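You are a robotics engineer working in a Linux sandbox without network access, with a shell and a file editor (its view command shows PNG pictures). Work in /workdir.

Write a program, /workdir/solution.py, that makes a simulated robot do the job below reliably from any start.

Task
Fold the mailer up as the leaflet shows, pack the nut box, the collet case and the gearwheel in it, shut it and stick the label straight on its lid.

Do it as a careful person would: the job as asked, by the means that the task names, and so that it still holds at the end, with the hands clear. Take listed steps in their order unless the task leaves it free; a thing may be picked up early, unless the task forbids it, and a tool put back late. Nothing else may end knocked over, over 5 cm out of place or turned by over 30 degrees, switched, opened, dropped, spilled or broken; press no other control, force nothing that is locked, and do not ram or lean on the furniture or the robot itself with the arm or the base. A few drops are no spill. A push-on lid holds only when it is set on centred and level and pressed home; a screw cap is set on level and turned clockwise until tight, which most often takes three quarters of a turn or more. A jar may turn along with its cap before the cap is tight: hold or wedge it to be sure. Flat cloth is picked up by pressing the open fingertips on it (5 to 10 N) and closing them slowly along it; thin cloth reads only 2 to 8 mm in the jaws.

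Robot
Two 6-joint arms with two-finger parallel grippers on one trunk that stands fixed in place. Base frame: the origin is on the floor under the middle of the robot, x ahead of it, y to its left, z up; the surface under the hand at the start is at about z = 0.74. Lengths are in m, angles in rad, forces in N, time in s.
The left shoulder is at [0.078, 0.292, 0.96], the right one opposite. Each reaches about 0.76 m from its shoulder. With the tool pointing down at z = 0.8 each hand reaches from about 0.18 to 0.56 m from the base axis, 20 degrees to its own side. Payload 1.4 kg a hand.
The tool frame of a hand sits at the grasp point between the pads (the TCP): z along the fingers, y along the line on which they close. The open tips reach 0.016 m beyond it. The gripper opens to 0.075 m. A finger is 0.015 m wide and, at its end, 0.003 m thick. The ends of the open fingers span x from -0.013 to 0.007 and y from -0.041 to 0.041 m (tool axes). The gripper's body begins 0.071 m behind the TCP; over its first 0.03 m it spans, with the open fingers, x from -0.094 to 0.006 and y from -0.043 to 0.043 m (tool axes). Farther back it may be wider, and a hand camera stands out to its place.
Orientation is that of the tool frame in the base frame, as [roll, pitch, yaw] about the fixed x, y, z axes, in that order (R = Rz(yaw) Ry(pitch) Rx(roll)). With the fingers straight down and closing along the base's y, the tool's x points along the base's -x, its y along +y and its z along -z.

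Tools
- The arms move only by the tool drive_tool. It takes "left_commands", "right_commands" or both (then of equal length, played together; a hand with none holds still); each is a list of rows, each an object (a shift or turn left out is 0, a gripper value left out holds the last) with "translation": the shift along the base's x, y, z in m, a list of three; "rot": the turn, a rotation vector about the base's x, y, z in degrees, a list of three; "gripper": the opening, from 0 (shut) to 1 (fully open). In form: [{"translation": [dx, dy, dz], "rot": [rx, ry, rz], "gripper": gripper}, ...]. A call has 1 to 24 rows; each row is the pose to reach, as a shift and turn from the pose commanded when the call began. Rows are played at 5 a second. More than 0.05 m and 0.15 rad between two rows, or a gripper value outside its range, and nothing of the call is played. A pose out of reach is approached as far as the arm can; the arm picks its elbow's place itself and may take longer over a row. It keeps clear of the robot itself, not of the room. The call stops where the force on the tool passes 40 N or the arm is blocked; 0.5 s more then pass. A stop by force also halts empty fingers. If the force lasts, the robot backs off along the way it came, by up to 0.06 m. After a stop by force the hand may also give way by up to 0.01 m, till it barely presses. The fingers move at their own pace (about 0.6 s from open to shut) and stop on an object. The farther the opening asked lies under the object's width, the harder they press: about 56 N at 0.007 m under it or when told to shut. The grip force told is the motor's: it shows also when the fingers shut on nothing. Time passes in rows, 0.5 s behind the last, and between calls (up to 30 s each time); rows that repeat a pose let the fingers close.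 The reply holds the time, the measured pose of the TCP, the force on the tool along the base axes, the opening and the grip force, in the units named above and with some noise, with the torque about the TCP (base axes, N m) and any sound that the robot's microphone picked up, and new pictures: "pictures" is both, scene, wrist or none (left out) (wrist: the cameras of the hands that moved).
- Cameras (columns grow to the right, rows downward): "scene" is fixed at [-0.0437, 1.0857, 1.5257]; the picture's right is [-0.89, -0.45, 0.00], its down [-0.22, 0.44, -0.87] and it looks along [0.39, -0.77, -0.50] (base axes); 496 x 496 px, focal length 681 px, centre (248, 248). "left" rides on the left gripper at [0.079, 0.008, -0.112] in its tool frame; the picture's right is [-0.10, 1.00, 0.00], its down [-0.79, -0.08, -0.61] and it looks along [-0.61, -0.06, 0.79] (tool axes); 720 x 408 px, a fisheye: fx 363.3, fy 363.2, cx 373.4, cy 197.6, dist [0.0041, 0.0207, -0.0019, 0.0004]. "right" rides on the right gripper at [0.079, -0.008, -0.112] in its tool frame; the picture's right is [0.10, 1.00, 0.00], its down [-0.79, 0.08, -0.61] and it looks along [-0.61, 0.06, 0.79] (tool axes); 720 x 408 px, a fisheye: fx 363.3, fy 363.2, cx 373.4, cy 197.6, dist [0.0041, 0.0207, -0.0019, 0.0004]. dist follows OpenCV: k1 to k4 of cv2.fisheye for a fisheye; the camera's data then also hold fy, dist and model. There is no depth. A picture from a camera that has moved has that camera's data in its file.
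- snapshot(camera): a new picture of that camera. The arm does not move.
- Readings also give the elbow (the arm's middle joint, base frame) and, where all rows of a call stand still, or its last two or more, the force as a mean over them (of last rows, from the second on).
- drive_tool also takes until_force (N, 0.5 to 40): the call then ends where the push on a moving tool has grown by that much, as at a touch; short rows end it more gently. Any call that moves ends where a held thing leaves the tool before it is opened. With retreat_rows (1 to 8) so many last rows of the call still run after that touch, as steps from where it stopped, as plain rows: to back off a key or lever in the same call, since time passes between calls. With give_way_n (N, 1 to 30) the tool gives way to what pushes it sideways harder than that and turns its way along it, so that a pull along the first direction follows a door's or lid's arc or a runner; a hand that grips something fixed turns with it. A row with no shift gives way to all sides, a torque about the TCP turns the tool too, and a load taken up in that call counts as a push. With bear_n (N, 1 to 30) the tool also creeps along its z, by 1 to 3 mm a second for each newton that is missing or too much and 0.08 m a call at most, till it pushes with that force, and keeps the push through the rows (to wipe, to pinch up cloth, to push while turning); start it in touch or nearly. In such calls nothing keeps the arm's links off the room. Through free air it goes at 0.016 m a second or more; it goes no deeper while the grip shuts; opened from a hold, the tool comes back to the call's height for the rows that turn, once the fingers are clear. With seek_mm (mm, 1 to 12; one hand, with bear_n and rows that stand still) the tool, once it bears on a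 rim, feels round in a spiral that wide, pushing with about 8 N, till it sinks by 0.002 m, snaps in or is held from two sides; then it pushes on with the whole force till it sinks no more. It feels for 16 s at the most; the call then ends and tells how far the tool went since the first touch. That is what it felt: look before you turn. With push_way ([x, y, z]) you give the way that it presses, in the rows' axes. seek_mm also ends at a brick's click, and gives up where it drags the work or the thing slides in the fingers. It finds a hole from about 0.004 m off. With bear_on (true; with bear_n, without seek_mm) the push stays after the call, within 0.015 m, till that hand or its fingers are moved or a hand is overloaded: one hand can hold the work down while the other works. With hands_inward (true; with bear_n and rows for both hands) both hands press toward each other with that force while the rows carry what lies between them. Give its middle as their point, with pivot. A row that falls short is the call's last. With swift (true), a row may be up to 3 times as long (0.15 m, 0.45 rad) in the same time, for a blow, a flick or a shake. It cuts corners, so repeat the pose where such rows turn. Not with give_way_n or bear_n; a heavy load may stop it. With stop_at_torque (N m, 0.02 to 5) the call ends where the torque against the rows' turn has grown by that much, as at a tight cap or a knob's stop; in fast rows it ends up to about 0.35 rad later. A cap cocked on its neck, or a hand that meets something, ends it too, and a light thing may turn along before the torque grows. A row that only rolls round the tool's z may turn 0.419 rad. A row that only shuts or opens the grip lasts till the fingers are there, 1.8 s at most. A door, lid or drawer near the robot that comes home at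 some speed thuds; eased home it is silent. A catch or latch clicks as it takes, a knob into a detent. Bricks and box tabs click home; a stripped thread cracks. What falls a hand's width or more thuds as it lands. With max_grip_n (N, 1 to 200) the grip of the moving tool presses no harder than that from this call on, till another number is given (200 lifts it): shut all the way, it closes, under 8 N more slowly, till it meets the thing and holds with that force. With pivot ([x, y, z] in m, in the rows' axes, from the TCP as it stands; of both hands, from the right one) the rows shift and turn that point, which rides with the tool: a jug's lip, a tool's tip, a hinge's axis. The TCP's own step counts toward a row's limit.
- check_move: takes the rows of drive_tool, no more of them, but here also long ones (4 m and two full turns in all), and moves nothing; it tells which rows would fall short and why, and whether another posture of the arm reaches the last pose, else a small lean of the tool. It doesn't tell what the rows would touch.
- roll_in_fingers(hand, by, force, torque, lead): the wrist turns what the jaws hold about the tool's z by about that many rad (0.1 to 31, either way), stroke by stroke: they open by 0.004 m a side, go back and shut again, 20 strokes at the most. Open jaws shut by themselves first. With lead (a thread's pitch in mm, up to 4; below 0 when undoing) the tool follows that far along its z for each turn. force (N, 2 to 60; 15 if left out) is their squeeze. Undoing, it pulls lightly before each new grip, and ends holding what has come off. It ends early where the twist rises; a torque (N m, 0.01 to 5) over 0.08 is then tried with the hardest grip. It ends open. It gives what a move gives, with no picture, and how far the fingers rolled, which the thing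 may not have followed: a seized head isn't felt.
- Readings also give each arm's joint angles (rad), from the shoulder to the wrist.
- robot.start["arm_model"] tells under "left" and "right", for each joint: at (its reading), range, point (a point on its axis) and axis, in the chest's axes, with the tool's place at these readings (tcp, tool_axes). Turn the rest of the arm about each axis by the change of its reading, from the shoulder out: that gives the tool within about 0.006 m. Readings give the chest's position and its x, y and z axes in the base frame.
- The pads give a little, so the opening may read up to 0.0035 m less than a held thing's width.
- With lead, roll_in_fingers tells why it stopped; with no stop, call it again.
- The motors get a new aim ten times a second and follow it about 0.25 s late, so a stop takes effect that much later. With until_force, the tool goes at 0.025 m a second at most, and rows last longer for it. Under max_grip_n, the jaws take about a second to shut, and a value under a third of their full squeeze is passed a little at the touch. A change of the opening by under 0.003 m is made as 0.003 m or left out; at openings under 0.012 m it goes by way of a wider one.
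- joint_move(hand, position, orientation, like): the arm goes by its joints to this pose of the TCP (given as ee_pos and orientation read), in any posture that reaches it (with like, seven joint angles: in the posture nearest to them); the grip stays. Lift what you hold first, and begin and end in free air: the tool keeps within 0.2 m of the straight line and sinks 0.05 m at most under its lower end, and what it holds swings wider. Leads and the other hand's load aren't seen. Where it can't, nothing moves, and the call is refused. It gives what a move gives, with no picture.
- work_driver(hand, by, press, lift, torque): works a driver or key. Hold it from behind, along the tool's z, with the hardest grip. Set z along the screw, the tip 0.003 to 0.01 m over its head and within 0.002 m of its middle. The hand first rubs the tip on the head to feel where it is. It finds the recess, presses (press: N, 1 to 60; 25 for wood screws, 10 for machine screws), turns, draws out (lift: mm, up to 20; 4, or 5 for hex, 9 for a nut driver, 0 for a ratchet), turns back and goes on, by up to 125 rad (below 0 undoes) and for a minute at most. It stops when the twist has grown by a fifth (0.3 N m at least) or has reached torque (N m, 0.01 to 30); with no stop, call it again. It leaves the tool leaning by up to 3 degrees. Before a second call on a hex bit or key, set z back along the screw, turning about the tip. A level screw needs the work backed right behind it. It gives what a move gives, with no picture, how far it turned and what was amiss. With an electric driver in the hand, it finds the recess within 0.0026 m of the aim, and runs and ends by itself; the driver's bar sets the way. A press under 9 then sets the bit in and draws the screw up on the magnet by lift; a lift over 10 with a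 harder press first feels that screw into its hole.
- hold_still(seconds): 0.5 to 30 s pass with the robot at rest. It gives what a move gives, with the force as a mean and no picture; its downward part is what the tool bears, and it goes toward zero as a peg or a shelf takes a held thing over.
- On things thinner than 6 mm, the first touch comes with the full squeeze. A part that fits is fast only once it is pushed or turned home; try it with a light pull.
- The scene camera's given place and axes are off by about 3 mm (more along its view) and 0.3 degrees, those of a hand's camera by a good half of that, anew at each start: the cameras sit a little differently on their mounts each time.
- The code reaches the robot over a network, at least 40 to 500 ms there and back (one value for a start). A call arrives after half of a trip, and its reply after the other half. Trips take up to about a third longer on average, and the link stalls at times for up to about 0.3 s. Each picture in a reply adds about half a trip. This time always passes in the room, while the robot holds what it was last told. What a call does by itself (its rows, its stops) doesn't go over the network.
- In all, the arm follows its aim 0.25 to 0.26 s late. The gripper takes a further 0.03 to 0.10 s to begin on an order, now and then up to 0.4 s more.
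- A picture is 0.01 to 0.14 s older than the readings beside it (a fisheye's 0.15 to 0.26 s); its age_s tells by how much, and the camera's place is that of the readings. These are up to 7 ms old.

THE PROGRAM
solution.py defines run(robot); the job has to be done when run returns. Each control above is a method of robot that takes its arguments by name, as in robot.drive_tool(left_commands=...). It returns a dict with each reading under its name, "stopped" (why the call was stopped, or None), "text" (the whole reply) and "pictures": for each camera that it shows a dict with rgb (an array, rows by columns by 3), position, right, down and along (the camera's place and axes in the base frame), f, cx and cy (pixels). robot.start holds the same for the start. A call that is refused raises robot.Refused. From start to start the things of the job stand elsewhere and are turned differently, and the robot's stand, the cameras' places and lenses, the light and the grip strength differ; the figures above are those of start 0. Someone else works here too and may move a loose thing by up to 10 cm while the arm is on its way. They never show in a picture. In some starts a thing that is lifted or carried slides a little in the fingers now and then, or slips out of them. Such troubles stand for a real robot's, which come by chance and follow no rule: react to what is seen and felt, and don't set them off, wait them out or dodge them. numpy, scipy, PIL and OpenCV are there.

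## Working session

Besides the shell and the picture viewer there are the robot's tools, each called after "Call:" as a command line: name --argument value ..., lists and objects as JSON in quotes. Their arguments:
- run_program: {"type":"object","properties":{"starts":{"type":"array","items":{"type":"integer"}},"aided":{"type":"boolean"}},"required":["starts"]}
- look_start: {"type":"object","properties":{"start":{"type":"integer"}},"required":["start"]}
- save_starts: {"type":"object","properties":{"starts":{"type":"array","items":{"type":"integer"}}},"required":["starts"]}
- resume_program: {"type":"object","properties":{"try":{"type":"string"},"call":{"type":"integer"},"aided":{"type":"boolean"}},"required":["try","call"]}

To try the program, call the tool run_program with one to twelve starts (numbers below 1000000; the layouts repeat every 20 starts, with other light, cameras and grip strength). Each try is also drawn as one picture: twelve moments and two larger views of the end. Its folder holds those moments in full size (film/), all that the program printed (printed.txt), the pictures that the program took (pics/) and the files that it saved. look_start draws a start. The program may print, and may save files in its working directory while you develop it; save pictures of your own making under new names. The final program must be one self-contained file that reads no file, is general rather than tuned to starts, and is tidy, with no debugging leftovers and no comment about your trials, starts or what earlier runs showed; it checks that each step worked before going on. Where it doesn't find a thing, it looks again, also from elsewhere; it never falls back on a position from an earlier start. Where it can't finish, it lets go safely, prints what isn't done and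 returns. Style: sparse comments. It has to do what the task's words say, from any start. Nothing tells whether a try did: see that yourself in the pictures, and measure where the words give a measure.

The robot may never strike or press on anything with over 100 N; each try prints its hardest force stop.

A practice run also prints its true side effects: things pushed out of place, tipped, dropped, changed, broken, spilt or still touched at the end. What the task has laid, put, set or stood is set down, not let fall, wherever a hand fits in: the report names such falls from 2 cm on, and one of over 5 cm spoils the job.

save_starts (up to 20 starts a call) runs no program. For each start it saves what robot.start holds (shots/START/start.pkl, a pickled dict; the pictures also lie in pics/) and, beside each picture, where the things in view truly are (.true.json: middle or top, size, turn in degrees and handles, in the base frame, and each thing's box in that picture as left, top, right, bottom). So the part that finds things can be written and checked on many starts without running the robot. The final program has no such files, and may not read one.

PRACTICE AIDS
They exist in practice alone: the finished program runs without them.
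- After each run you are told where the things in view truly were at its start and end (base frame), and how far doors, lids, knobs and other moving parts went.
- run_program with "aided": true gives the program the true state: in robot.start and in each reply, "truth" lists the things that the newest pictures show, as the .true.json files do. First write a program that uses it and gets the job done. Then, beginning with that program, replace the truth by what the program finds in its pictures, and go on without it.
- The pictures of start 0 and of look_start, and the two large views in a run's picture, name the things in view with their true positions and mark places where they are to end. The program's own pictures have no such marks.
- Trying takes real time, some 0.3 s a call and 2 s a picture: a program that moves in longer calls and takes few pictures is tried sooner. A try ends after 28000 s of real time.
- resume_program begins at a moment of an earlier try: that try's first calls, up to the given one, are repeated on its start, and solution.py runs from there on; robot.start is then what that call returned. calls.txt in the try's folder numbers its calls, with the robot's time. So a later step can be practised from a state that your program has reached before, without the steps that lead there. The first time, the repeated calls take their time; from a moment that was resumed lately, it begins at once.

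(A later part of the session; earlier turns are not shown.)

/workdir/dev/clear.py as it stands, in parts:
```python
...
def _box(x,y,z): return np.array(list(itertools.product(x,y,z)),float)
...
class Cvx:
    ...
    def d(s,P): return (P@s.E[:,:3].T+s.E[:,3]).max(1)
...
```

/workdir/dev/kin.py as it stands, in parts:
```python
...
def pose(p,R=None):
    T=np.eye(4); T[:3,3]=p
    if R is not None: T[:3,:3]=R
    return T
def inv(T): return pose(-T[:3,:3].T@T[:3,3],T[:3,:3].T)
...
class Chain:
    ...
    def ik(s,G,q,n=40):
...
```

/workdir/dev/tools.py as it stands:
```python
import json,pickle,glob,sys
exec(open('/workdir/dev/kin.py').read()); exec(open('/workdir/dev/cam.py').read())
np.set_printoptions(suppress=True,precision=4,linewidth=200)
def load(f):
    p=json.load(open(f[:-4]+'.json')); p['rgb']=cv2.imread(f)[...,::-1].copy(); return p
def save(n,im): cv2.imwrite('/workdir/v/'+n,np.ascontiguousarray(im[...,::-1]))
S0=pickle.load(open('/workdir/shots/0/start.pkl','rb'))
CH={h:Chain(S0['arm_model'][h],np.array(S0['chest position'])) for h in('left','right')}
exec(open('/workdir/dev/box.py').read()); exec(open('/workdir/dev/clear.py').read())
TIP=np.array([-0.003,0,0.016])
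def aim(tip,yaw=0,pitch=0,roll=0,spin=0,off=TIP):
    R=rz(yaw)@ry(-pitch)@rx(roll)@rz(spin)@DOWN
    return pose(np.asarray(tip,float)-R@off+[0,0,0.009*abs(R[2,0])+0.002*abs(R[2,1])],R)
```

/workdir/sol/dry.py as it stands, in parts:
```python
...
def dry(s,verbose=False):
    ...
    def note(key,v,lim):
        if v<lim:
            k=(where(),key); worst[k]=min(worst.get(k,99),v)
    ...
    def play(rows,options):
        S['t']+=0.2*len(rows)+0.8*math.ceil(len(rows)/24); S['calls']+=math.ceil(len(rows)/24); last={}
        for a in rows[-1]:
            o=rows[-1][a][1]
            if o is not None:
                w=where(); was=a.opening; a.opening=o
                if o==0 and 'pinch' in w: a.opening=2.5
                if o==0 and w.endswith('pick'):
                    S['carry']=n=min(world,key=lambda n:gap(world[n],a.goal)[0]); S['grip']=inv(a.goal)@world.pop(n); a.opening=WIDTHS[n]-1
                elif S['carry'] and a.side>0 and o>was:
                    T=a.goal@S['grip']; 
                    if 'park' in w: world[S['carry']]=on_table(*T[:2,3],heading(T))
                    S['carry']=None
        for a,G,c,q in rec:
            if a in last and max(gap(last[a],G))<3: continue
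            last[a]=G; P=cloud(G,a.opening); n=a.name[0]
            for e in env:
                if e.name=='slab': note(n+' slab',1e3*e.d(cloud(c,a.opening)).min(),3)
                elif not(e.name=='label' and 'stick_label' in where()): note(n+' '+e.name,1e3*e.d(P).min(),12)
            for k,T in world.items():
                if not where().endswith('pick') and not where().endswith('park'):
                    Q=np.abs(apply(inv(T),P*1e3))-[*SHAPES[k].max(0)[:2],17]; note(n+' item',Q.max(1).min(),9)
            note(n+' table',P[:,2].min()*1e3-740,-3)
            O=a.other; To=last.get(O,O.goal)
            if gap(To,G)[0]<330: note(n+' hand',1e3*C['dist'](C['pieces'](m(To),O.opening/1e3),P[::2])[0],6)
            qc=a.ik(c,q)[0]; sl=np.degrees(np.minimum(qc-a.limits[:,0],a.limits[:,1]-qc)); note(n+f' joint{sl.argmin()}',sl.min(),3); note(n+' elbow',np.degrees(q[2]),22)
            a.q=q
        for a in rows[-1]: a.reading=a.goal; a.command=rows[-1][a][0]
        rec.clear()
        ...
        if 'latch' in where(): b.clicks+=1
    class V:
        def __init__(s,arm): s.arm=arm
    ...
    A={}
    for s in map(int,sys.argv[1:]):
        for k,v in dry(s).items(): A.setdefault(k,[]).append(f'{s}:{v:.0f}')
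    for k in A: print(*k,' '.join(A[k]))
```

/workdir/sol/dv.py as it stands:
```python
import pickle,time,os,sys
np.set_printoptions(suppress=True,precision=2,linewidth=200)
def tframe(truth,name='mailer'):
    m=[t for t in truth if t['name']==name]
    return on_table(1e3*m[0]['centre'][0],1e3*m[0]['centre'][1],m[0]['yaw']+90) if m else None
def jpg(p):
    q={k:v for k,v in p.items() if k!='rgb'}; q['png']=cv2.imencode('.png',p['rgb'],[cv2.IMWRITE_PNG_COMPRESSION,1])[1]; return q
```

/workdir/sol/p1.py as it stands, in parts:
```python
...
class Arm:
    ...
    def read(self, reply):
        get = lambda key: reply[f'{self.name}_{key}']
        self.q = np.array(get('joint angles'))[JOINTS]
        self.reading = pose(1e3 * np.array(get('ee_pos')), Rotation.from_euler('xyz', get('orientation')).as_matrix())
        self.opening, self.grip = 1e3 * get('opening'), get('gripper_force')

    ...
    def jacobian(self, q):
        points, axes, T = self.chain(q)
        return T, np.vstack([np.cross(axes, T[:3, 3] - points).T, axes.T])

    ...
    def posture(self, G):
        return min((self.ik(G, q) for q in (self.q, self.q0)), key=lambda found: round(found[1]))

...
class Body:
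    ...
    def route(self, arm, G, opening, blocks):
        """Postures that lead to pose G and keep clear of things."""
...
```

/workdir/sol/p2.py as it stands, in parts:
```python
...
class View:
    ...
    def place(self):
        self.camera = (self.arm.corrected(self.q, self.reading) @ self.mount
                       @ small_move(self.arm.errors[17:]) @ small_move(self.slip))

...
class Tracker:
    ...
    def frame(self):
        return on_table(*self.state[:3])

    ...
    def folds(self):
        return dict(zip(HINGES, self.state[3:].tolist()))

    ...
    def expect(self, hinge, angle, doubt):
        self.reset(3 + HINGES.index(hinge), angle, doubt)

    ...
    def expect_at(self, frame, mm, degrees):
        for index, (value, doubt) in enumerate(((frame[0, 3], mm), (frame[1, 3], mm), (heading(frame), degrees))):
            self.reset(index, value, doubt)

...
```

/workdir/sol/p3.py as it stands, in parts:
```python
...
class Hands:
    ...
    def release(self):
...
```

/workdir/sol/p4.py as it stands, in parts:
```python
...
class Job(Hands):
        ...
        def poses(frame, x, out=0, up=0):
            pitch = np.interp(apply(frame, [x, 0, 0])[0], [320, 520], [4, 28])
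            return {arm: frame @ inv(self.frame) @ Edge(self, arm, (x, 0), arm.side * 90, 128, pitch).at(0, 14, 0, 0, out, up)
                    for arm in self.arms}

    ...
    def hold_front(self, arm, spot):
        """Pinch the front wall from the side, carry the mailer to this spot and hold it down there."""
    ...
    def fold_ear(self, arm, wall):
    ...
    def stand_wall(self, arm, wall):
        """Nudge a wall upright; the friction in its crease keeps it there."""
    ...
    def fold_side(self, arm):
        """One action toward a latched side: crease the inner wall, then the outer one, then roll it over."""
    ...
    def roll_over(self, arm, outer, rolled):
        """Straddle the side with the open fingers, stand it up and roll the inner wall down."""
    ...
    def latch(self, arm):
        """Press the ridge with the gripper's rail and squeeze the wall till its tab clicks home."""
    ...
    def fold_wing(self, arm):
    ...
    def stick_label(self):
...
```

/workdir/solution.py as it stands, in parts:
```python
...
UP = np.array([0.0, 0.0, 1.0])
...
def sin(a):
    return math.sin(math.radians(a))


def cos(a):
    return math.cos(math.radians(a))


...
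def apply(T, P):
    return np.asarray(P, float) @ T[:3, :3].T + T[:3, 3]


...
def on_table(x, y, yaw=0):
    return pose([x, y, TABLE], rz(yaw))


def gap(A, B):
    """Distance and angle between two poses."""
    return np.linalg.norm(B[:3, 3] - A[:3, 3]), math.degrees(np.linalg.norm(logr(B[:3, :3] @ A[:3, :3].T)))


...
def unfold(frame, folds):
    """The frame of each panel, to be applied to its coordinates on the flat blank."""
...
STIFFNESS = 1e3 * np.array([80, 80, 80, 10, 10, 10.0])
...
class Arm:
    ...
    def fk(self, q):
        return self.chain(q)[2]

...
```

```bash
cd /workdir/sol; python3 - <<'E'
s=open('dry.py').read()
s=s.replace("""    class V:""","""    route=b.route
    def tolerant(arm,G,op,blocks):
        try: p,e=route(arm,G,op,blocks)
        except Trouble: note(arm.name[0]+' GOAL',-arm.posture(G)[1],0); return [G],0
        note(arm.name[0]+' excess',-e,-6); return p,0
    b.route=tolerant
    class V:""")
s=s.replace("        for a in rows[-1]: a.reading=a.goal;","        for a in rows[-1]:\n            if gap(a.fk(a.q),a.goal)[0]>3: a.q=a.posture(a.goal)[0]\n        for a in rows[-1]: a.reading=a.goal;")
s=s.replace("""    for s in map(int,sys.argv[1:]):
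        for k,v in dry(s).items(): A""","""    import multiprocessing as mp
    L=list(map(int,sys.argv[1:]))
    for s,W in zip(L,mp.Pool(2).map(dry,L,1)):
        for k,v in W.items(): A""")
s=s.replace("    for k in A: print","    for k in sorted(A): print")
open('dry.py','w').write(s)
E
export OMP_NUM_THREADS=1 OPENBLAS_NUM_THREADS=1; time python3 dry.py 2 5 1 12 13 9 0 | sed 's/raise_//; s/fold_//g'
```

```text
  TROUBLE there is no room to move the gearwheel ['clear_bench', 'park']
2 lx 0.46 calls 14 t  32
  TROUBLE the mailer cannot be made out ['ear', 'look']
1 lx 0.51 calls 251 t  26 26 147 332 386 417 653
13 lx 0.56 calls 745 t  28 28 151 327 382 413 636 715 773 1044 1138 1185 1251 1307 1374 1456 1546 2035
ear l leaflet 1:-7 12:-7
ear r REACH 1:-41 13:-96
ear r joint5 1:0 13:0
ear r label 1:-4 12:-4
ear.hold_for.travel r joint3 12:0
ear.look.travel l joint3 13:0
ear.travel l joint3 12:0 13:1
ear.travel l joint4 1:1
ear.travel r REACH 1:-50 13:-103
ear.travel r joint5 1:0 13:0
ear.travel.tolerant r GOAL 1:-50 13:-103
side.look.travel l joint3 13:0
side.roll_over.travel l joint3 13:1
side.stand_wall r joint5 13:0
side.stand_wall r label 1:-3 12:-3
side.stand_wall.travel r joint3 1:0
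side.stand_wall.travel r joint5 13:0
side.stand_wall.travel r label 1:-4 12:-4
side.swing l table 12:-4 13:-4 9:-4 0:-4
side.swing r table 1:-4 12:-4 13:-4 9:-4 0:-4
back.lift_back r REACH 1:-195 13:-182 9:-76 0:-69
back.lift_back r disp 1:11 12:11
back.lift_back r elbow 13:4
back.lift_back r joint3 1:0 13:0 9:0 0:0
back.lift_back.pinch r disp 1:11 12:11
back.look.travel r REACH 1:-116 12:-25 13:-170 9:-623 0:-33
back.look.travel r elbow 1:9 13:4 9:2 0:6
back.look.travel r joint1 9:0
back.look.travel r joint2 9:0
back.look.travel r joint3 1:0 12:1 13:0 9:0 0:0
back.press l REACH 13:-15
back.press l elbow 13:2
back.press l joint2 13:0
back.press.release l REACH 13:-31
back.press.release l elbow 13:2
back.press.release l joint2 13:0
back.press.travel l REACH 13:-10
back.press.travel l elbow 13:2
back.press.travel l joint2 13:0
back.pry r disp 1:12 12:12
back.push_back r REACH 12:-322 9:-443 0:-442
back.push_back r elbow 12:2 9:2 0:2
back.push_back r joint1 12:0 9:0 0:0
back.push_back r joint2 12:0 9:0 0:0
back.push_back r joint3 12:0 9:1 0:0
back.push_back r wall 1:8 12:8
back.push_back.travel r REACH 12:-60 9:-15 0:-13
back.travel.tolerant l GOAL 13:-15
back.travel.tolerant r GOAL 12:-61 9:-16 0:-14
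front.bring_to.slide l leaflet 1:-7 12:-7
front.bring_to.slide l slab 5:-8
front.bring_to.slide r label 1:1 12:2 13:4
front.bring_to.slide r post 1:11 12:11
front.bring_to.slide r slab 5:-7
front.pry.travel r joint3 0:0
front.slide.travel l joint3 13:0 9:1
front.slide.travel l leaflet 1:9 12:12
front.slide.travel r joint3 5:0
front.stand_by.travel l joint3 9:0
shut_lid l hand 13:-2
shut_lid r hand 13:-2
stick_label r REACH 13:-49
stick_label r elbow 13:2
stick_label r joint2 13:0
stick_label r joint3 13:0
stick_label.travel r REACH 13:-95
stick_label.travel r elbow 13:18
stick_label.travel r joint3 13:0
stick_label.travel.tolerant r GOAL 13:-60
survey.stand_by.travel l joint3 1:0
survey.stand_by.travel r joint3 12:0
survey.travel r joint3 1:0 0:0
real	1m5.447s
user	1m50.394s
sys	0m1.925s
```

```bash
cd /workdir/sol; cat > sc.py <<'E'
exec(''.join(open(f'/workdir/sol/p{i}.py').read() for i in(1,2,3,4))+open('/workdir/sol/dv.py').read())
class R: start=pickle.load(open('/workdir/shots/9/start.pkl','rb'))
J=Job(R); L,Rr=J.arms
def trace(arm,poses,show=True):
    q=arm.ik(poses[0],arm.q0,80)[0]; w=[]
    for G in poses:
        q,m=arm.ik(G,q); sl=np.degrees(np.minimum(q-arm.limits[:,0],arm.limits[:,1]-q)); w.append(min(sl.min(),np.degrees(q[2])-20)-m/3.5)
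        if show: print(np.degrees(q).round(),round(m))
    return min(w)
E
cat > s1.py <<'E'
exec(open('sc.py').read())
arm=Rr
def G(wall, wing, skew):
    along = np.array([-sin(skew), cos(skew), 0])
    T = unfold(pose(), {'back': wall, 'right wing': wing})['right wing']
    return J.place(arm, apply(T, [177, -116, 1.5]), T[:3, :3] @ np.c_[np.cross(UP, along), UP, along], [-3, 0, 8])
for F in (on_table(380,-90,6),on_table(370,-50,0)):
    J.frame=F; trace(arm,[G(a, np.interp(a, [0, 55, 88], [55, 42, 8]), np.interp(a, [0, 88], [-14, 44])) for a in range(0,89,11)]+[G(88,-3,44),G(66,3,42)]); print()
E
python3 s1.py; grep -n "wing_lift" ../runs/05*/solution.py | head; grep -E "rest|grab|flat| 88| 65" ../runs/052_start9/printed.txt | head -20; cat ../dev/kin.py | sed -n 15,42p
```

```text
[ 3. 64. 59. 42. 55.  6.] 0
[ 2. 58. 66. 39. 52.  1.] 0
[ 2. 52. 73. 37. 48. -6.] 0
[  1.  47.  80.  36.  46. -13.] 0
[  1.  41.  87.  34.  45. -21.] 0
[  1.  34.  94.  32.  45. -30.] 0
[ -1.  34.  93.  42.  40. -50.] 0
[ -1.  33.  93.  50.  40. -70.] 0
[  1.  29.  97.  53.  44. -86.] 0
[   1.   38.   83.   69.   45. -102.] 0
[  1.  71.  25.  88.  44. -92.] 155

[ 6. 55. 76. 28. 58. 16.] 0
[ 5. 50. 82. 25. 55. 11.] 0
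[ 5. 44. 88. 22. 52.  5.] 0
[ 5. 39. 95. 20. 50. -2.] 0
[  5.  33. 101.  19.  49.  -9.] 0
[  5.  27. 108.  18.  49. -16.] 0
[  4.  26. 108.  24.  43. -34.] 0
[  4.  24. 108.  32.  42. -53.] 0
[  6.  21. 110.  36.  46. -70.] 0
[  6.  29.  98.  52.  44. -86.] 0
[  4.  56.  58.  83.  41. -80.] 0

../runs/050_start9/solution.py:437:def wing_lift(j):
../runs/050_start9/solution.py:468:    wing_lift(j); hook(j)
../runs/052_start9/solution.py:445:def wing_lift(j):
../runs/052_start9/solution.py:481:    wing_lift(j); j.save('c')
../runs/053_start9/solution.py:445:def wing_lift(j):
../runs/054_start9/solution.py:445:def wing_lift(j):
../runs/055_start9/solution.py:445:def wing_lift(j):
../runs/056_start9/solution.py:445:def wing_lift(j):
../runs/057_start9/solution.py:445:def wing_lift(j):
../runs/058_start9/solution.py:445:def wing_lift(j):
rest n56 p -125,-24,26 lag -1,-1,-1 F 0.1,-0.1,-0.5 op 40.5 g 0.0 | M [0.352, -0.042, 0.742] -1 0 front 19
rest n66 p -71,-50,115 lag 1,2,2 F 0.1,-0.4,0.8 op 60.4 g 0.0 | M [0.356, -0.044, 0.742] 1 0 front 75
rest n81 p 179,-136,24 lag -1,-2,-2 F 0.4,0.2,-0.8 op 40.1 g 0.1 | M [0.356, -0.044, 0.742] 1 0 wingR 10
grab n88 p 175,-86,51 lag 3,2,4 F 0.2,0.3,0.9 op 2.2 g 25.0 | M [0.356, -0.044, 0.742] 1 0 wingR 79
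 top n101 p 30,-73,126 lag -2,0,-1 F -3.3,-0.2,0.2 op 2.7 g 8.1 | M [0.353, -0.044, 0.741] -1 0 back 81 flap -4 front 74 lid 2 wingR 88
rest n106 p 71,-73,167 lag -1,0,-0 F -0.4,0.0,0.2 op 50.2 g 0.1 | M [0.353, -0.044, 0.741] -1 0 back 40 front 74 wingR 51
rest n121 p 145,4,231 lag -0,1,3 F -0.4,-0.2,0.7 op 0.0 g 25.4 | M [0.353, -0.044, 0.742] -1 0 back 78 wingR 47
J=[0,1,3,4,5,6]
class Chain:
    def __init__(s,m,chest):
        s.q0=np.array(m['at'])[J]; s.lim=np.array(m['range'])[J]
        s.pt=np.array(m['point'])[J]+chest; s.ax=np.array(m['axis'])[J]
        s.ax/=np.linalg.norm(s.ax,axis=1)[:,None]
        s.T0=pose(np.array(m['tcp'])+chest,Rot.from_matrix(np.array(m['tool_axes']).T).as_matrix())
    def fk(s,q,full=False):
        T=np.eye(4); P=[];A=[]
        for i in range(6):
            P.append(T[:3,:3]@s.pt[i]+T[:3,3]); A.append(T[:3,:3]@s.ax[i])
            R=cv2.Rodrigues(s.ax[i]*(q[i]-s.q0[i]))[0]
            T=T@pose(s.pt[i]-R@s.pt[i],R)
        T=T@s.T0
        return (T,np.array(P),np.array(A)) if full else T
    def jac(s,q):
        T,P,A=s.fk(q,True)
        return T,np.vstack([np.cross(A,T[:3,3]-P).T,A.T])
    def ik(s,G,q,n=40):
        q=np.array(q,float)
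        for _ in range(n):
            T,Jm=s.jac(q)
            e=np.r_[G[:3,3]-T[:3,3],0.2*cv2.Rodrigues(G[:3,:3]@T[:3,:3].T)[0].ravel()]
            if np.linalg.norm(e)<1e-5: break
            Jm[3:]*=0.2
            dq=np.linalg.solve(Jm.T@Jm+1e-5*np.eye(6),Jm.T@e)
            q=np.clip(q+dq/max(1,np.abs(dq).max()/0.4),s.lim[:,0],s.lim[:,1])
        return q,np.linalg.norm(e)
```

```bash
cd /workdir/sol; cat > rec.py <<'E'
# records the contact phases of each op in the mailer's frame, and rates them for other spots
import sys,json,pickle,time
exec(''.join(open(f'/workdir/sol/p{i}.py').read() for i in(1,2,3,4))+open('/workdir/sol/dv.py').read())
C={}; exec(open('/workdir/dev/tools.py').read(),C); Cvx=C['Cvx']; _box=C['_box']
class R: start=pickle.load(open('/workdir/shots/9/start.pkl','rb')); Refused=KeyError
LOCAL={}
def local(op):
    k=round(op/10)*10
    if k not in LOCAL: LOCAL[k]=1e3*C['cloud'](C['pieces'](np.eye(4),k/1e3))[::3]
    return LOCAL[k]
def record(act,folds={},latched=False):
    job=Job(R); b=job.body; F=job.frame=on_table(360,-44); job.eye.expect_at(F,1,1); job.bench=on_table(560,-280); out=[]; S={}
    for k,v in folds.items(): job.eye.expect(k,v,1)
    job.folds=job.eye.folds
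    def command_for(arm,G,q,f):
        out.append((arm.name,inv(F)@G,f.copy(),arm.torque.copy(),arm.contact.copy(),arm.opening,S.pop(arm,False))); return G,q
    for a in job.arms: a.command_for=partial(command_for,a); a.reading=a.goal
    def play(rows,o):
        for a,(T,op) in rows[-1].items():
            a.reading=a.command=a.goal
            if op is not None: a.opening=op
    def travel(arm,G,opening=0,**k): arm.goal=arm.command=G; S[arm]=True; arm.opening=arm.opening if opening is None else opening; job.go(arm,G,[ZERO],opening)
    def pinch(arm,f): arm.opening=2.5
    def call(*a,**k): b.clicks+=1
    b.play=play; b.call=call; job.travel=travel; job.pinch=pinch; job.spot=lambda s:F
    for n in('look','stand_by','bring_to','snap'): setattr(job,n,lambda *a,**k:None)
    act(job); keep=[]; last={}
    for e in out:
        if e[6] or max(np.array(gap(last[e[0]][1],e[1]))/[14,7])>1 or np.linalg.norm(e[2]-last[e[0]][2])>3: keep.append(e); last[e[0]]=e
    return keep
ARMS={a.name:a for a in Job(R).arms}
def kin(op,F,why=False):
    """worst of: joint slack (deg), elbow-22, slab (mm/2)"""
    q={}; w=(99,'')
    for i,(n,G,f,tq,c,o,new) in enumerate(op):
        a=ARMS[n]; G=F@G; q[n],miss=a.ik(G,a.q0,60) if new else a.ik(G,q[n],12); f=F[:3,:3]@f
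        T,Jm=a.jacobian(q[n]); qc=q[n]+Jm.T@np.r_[f,np.cross(T[:3,:3]@c,f)+tq]/STIFFNESS
        sl=np.degrees(np.minimum(np.minimum(qc,q[n])-a.limits[:,0],a.limits[:,1]-np.maximum(qc,q[n]))); sl[2]=np.degrees(min(qc[2],q[n][2]))-22
        P=apply(a.fk(qc),local(o)); slab=np.maximum(P[:,0]-168,P[:,2]-848).min()/2
        w=min(w,(sl.min()-miss/3.5,f'{n[0]}{sl.argmin()}'+f'@{i}/{len(op)}'*why),(slab,n[0]+'S'+f'@{i}/{len(op)}'*why))
    return w
ENV=[e for e in C['envs'](0,0) if e.name not in('table','slab')]+[Cvx('wall',_box((180,400),(-900,900),(0,1600)),1)]
def env(op,F,why=False):
    """F relative to the dispenser"""
    P=np.array([apply(F@G,local(o)[:len(local(0))])/1e3 for n,G,f,tq,c,o,new in op]); out=[]
    for e in ENV: d=e.d(P.reshape(-1,3)); i=d.argmin()//P.shape[1]; out.append((1e3*d.min(),op[i][0][0]+e.name[:3]+f'@{i}/{len(op)}'*why))
    return min(out)
W={'front':78,'back':80}; E=lambda n:{n+' back ear':83,n+' front ear':83}; LAT=lambda n:{n+' '+k:90 for k in('outer','top','inner','back ear','front ear')}; BOX={'front':89,'back':89,**LAT('left'),**LAT('right')}
def seq(*fs): return lambda j:[(f(j),setattr(j,'folds',j.eye.folds)) for f in fs]
def sides(n): return seq(*[lambda j:j.fold_side(getattr(j,n))]*4)
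def label(j):
    j.find_label=lambda *a:j.frame@pose([0,0,68]); t=j.travel; n=[0]
    def travel(*a,**k):
        n[0]+=1
        if n[0]==2: j.right.command_for=keep
        t(*a,**k)
    keep=j.right.command_for; j.right.command_for=lambda G,q,f:(G,q); j.travel=travel; j.stick_label()
OPS={'front':lambda:record(seq(Job.raise_front,Job.raise_front)),
 'wingpry':lambda:record(Job.raise_back,{'front':78}),
 'lift':lambda:record(Job.lift_back,{'front':78,'right wing':12}),
 'hook':lambda:record(Job.push_back,{'front':78,'back':40}),
 'drag':lambda:record(lambda j:(j.hold_front(j.right,j.frame),j.release()),W),
 'dragL':lambda:record(lambda j:(j.hold_front(j.left,j.frame),j.release()),W),
 'flap':lambda:record(Job.fold_flap,BOX),'lid':lambda:record(Job.shut_lid,{**BOX,'flap':88}),'label':lambda:record(label,BOX)}
for n in('right','left'):
    for w in('back','front'):
        OPS[f'ear{n[0]}{w[0]}']=lambda n=n,w=w:record(lambda j:j.fold_ear(getattr(j,n),w),W)
        OPS[f'stand{n[0]}{w[0]}']=lambda n=n,w=w:record(lambda j:j.stand_wall(getattr(j,n),w),W)
    OPS['side'+n[0]]=lambda n=n:record(sides(n),{**W,**E(n)})
    OPS['latch'+n[0]]=lambda n=n:record(lambda j:(j.roll_over(getattr(j,n),50,95),j.latch(getattr(j,n))),{**W,**E(n)})
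    OPS['wing'+n[0]]=lambda n=n:record(lambda j:j.fold_wing(getattr(j,n)),{**BOX,'flap':88})
def row(name):
    op=OPS[name](); o=name.ljust(8)
    for x in(340,360,380): o+=' |'+' '.join('%3.0f%s'%((lambda w:(max(w[0],-99),w[1] if w[0]<4 else '  '))(kin(op,on_table(x,y)))) for y in(-160,-110,-60,0,50))
    o+='\n   env  '
    for x in(-100,-140,-190): o+=' |'+' '.join('%3.0f%s'%((lambda w:(w[0],w[1] if w[0]<12 else '    '))(env(op,on_table(x,y)))) for y in(160,190,215,235))
    return o
if __name__=='__main__':
    import multiprocessing as mp
    print('kin: x 340|360|380, y -160 -110 -60 0 50;  env: dx -100|-140|-190, dy 160 190 215 235')
    for o in mp.Pool(2).map(row,sys.argv[1:] or list(OPS),1): print(o)
E
export OMP_NUM_THREADS=1 OPENBLAS_NUM_THREADS=1; time python3 rec.py
```

```text
kin: x 340|360|380, y -160 -110 -60 0 50;  env: dx -100|-140|-190, dy 160 190 215 235
front    | -0rS  -0rS   0rS   0rS   0rS |  9     9     9     9     9   | 17    17    17    17    17  
   env   | 40      40      34      34     | 49      67      70      70     | 84      85     101     112    
wingpry  |  8    36    48    47    40   |-13l2  25    42    40    29   | -5l2   8    33    28    12  
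   env   |-37rdis -22rdis -10llea -15llea |-21rpos -15rpos  -3rdis  16     |-19rpos  -5rpos   4rpos  17    
lift     |-64r2 -20r3  -5r3   6    13   |-61r3 -52r2 -15r3   0r3   8   |-65r2 -46r2 -43r2 -12r3  -1r3
   env   |-35rdis -19rdis -10llea -15llea |-22rpos -14rdis  -2rdis  17     |-18rpos  -6rpos   5rpos  18    
hook     | 18    16    13   -23r2 -99r2 | 17    14     3r2 -22r2 -28r3 | 15     5   -99r2 -23r2 -99r2
   env   |-25rwal -25rwal -25rwal -25rwal | 15      15      15      15     | 65      65      65      64    
drag     |  6    20    20    20    20   |  8    28    28    28    28   | 10    29    36    36    36  
   env   | 79      79      82      88     |119     119     119     119     |169     169     169     169    
dragL    | 20    20    20    20    20   | 28    28    28    28    28   | 36    36    36    36    36  
   env   |133     129     129     129     |157     165     165     165     |180     187     210     210    
flap     | 17    17    17    17    16   | 22    22    22    22    14   | 32    32    32    23    -2r2
   env   | 50      49      49      49     | 85      85      85      85     |121     130     130     130    
lid      | -9rS  -7rS  -4rS  -9rS  -9rS | -1lS  -1lS  -0lS   1rS   1rS |  6     6     6     6     5  
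   env   | 83      85      94     102     |100     111     120     124     |119     137     148     156    
label    | -7rS  -7rS -11r3 -15r3 -12r3 | -2rS  -2rS  -2r3  -6r3  -4r3 |  7     7     4     1r3   2r3
   env   | 30      33      36      38     | 59      59      59      59     | 94      99      99      99    
earrb    | 12    12    12    12    12   | 22    22    22    22    20   | 28    32    32    27    21  
   env   |-11rpos  -8rpos  -7rpos  -4rlab | -4rlab  -4rlab  -4rlab  -4rlab |  4rlab   4rlab  10rlab  16    
standrb  | 31    38    38    39    40   | 28    38    38    39    40   | 25    35    38    39    40  
   env   | -9rpos  -7rpos  -4rlab  -2rlab | -4rlab  -4rlab  -4rlab  -2rlab | 10rlab  13      15      17    
earrf    |-36r5 -21r5   0r5   8     8   |-33r5 -19r5   0r5  18    18   |-31r5 -17r5   1r5  22    28  
   env   | 28      28      29      34     | 68      68      68      68     |118     118     118     118    
standrf  | -7r5  12    13    13    13   | -4r5  13    23    23    23   | -2r5  14    30    33    33  
   env   | 81      81      81      81     |121     121     121     121     |171     171     171     171    
sider    | -3rS  -2rS  -2rS  -1rS  -1rS |  7     8     8     9     9   | 17    18    18    19    19  
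   env   | 11rlab  11rlab   5rlab   2rlab | 41      41      41      41     | 91      91      91      91    
latchr   | -6rS  -5rS  -4rS  -3rS  -1rS |  3rS   4rS   5     6     7   | 12    13    13    15    16  
   env   | 14       3rlab   3rlab   3rlab | 43      43      43      43     | 81      81      81      84    
wingr    |  8    13    13    13    13   |  6    16    23    23    23   |  4r3  14    24    27    28  
   env   | 29      33      33      33     | 35      40      41      41     | 55      55      55      55    
earlb    | -5rS  -5rS  -5rS  -4rS  -2rS |  4     4rS   4     5     6   | 12    13    13    14    15  
   env   |  0llea -15llea -27llea -36llea | 18       3llea  -6llea -11llea | 41      33      33      33    
standlb  | 46    43    41    39    38   | 46    43    41    39    38   | 45    43    40    39    38  
   env   | -3llea -15llea -27llea -33llea | 18       4llea  -2llea  -3llea | 45      41      40      38    
earlf    | -5rS  -5rS  -5rS  -4rS  -2rS |  4     4rS   4     5     4   | 13    13    13    14     4  
   env   | 21      36      59      71     | 42      45      61      81     | 81      81      81      83    
standlf  | 14    14    14    14    14   | 23    23    23    23    23   | 33    33    33    33    33  
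   env   |121     121     121     121     |156     156     156     156     |187     201     201     201    
sidel    | -5rS  -5rS  -5rS  -4rS  -2rS |  4     4rS   4     5     6   | 13    13    13    14    15  
   env   | 21      36      48      48     | 42      45      61      81     | 81      81      81      83    
latchl   |  2lS   0lS  -1lS  -3lS  -4lS | 10     9     8     6     5   | 18    18    16    15    14  
   env   | 46      46      46      40     | 82      80      76      76     |120     120     120     120    
wingl    | 13    13    13    13    13   | 18    23    23    23    23   | 19    33    29    27    25  
   env   | 26      21      16      13     | 55      49      49      49     | 94      94      94      94    
real	0m5.264s
user	0m9.147s
sys	0m0.231s
```

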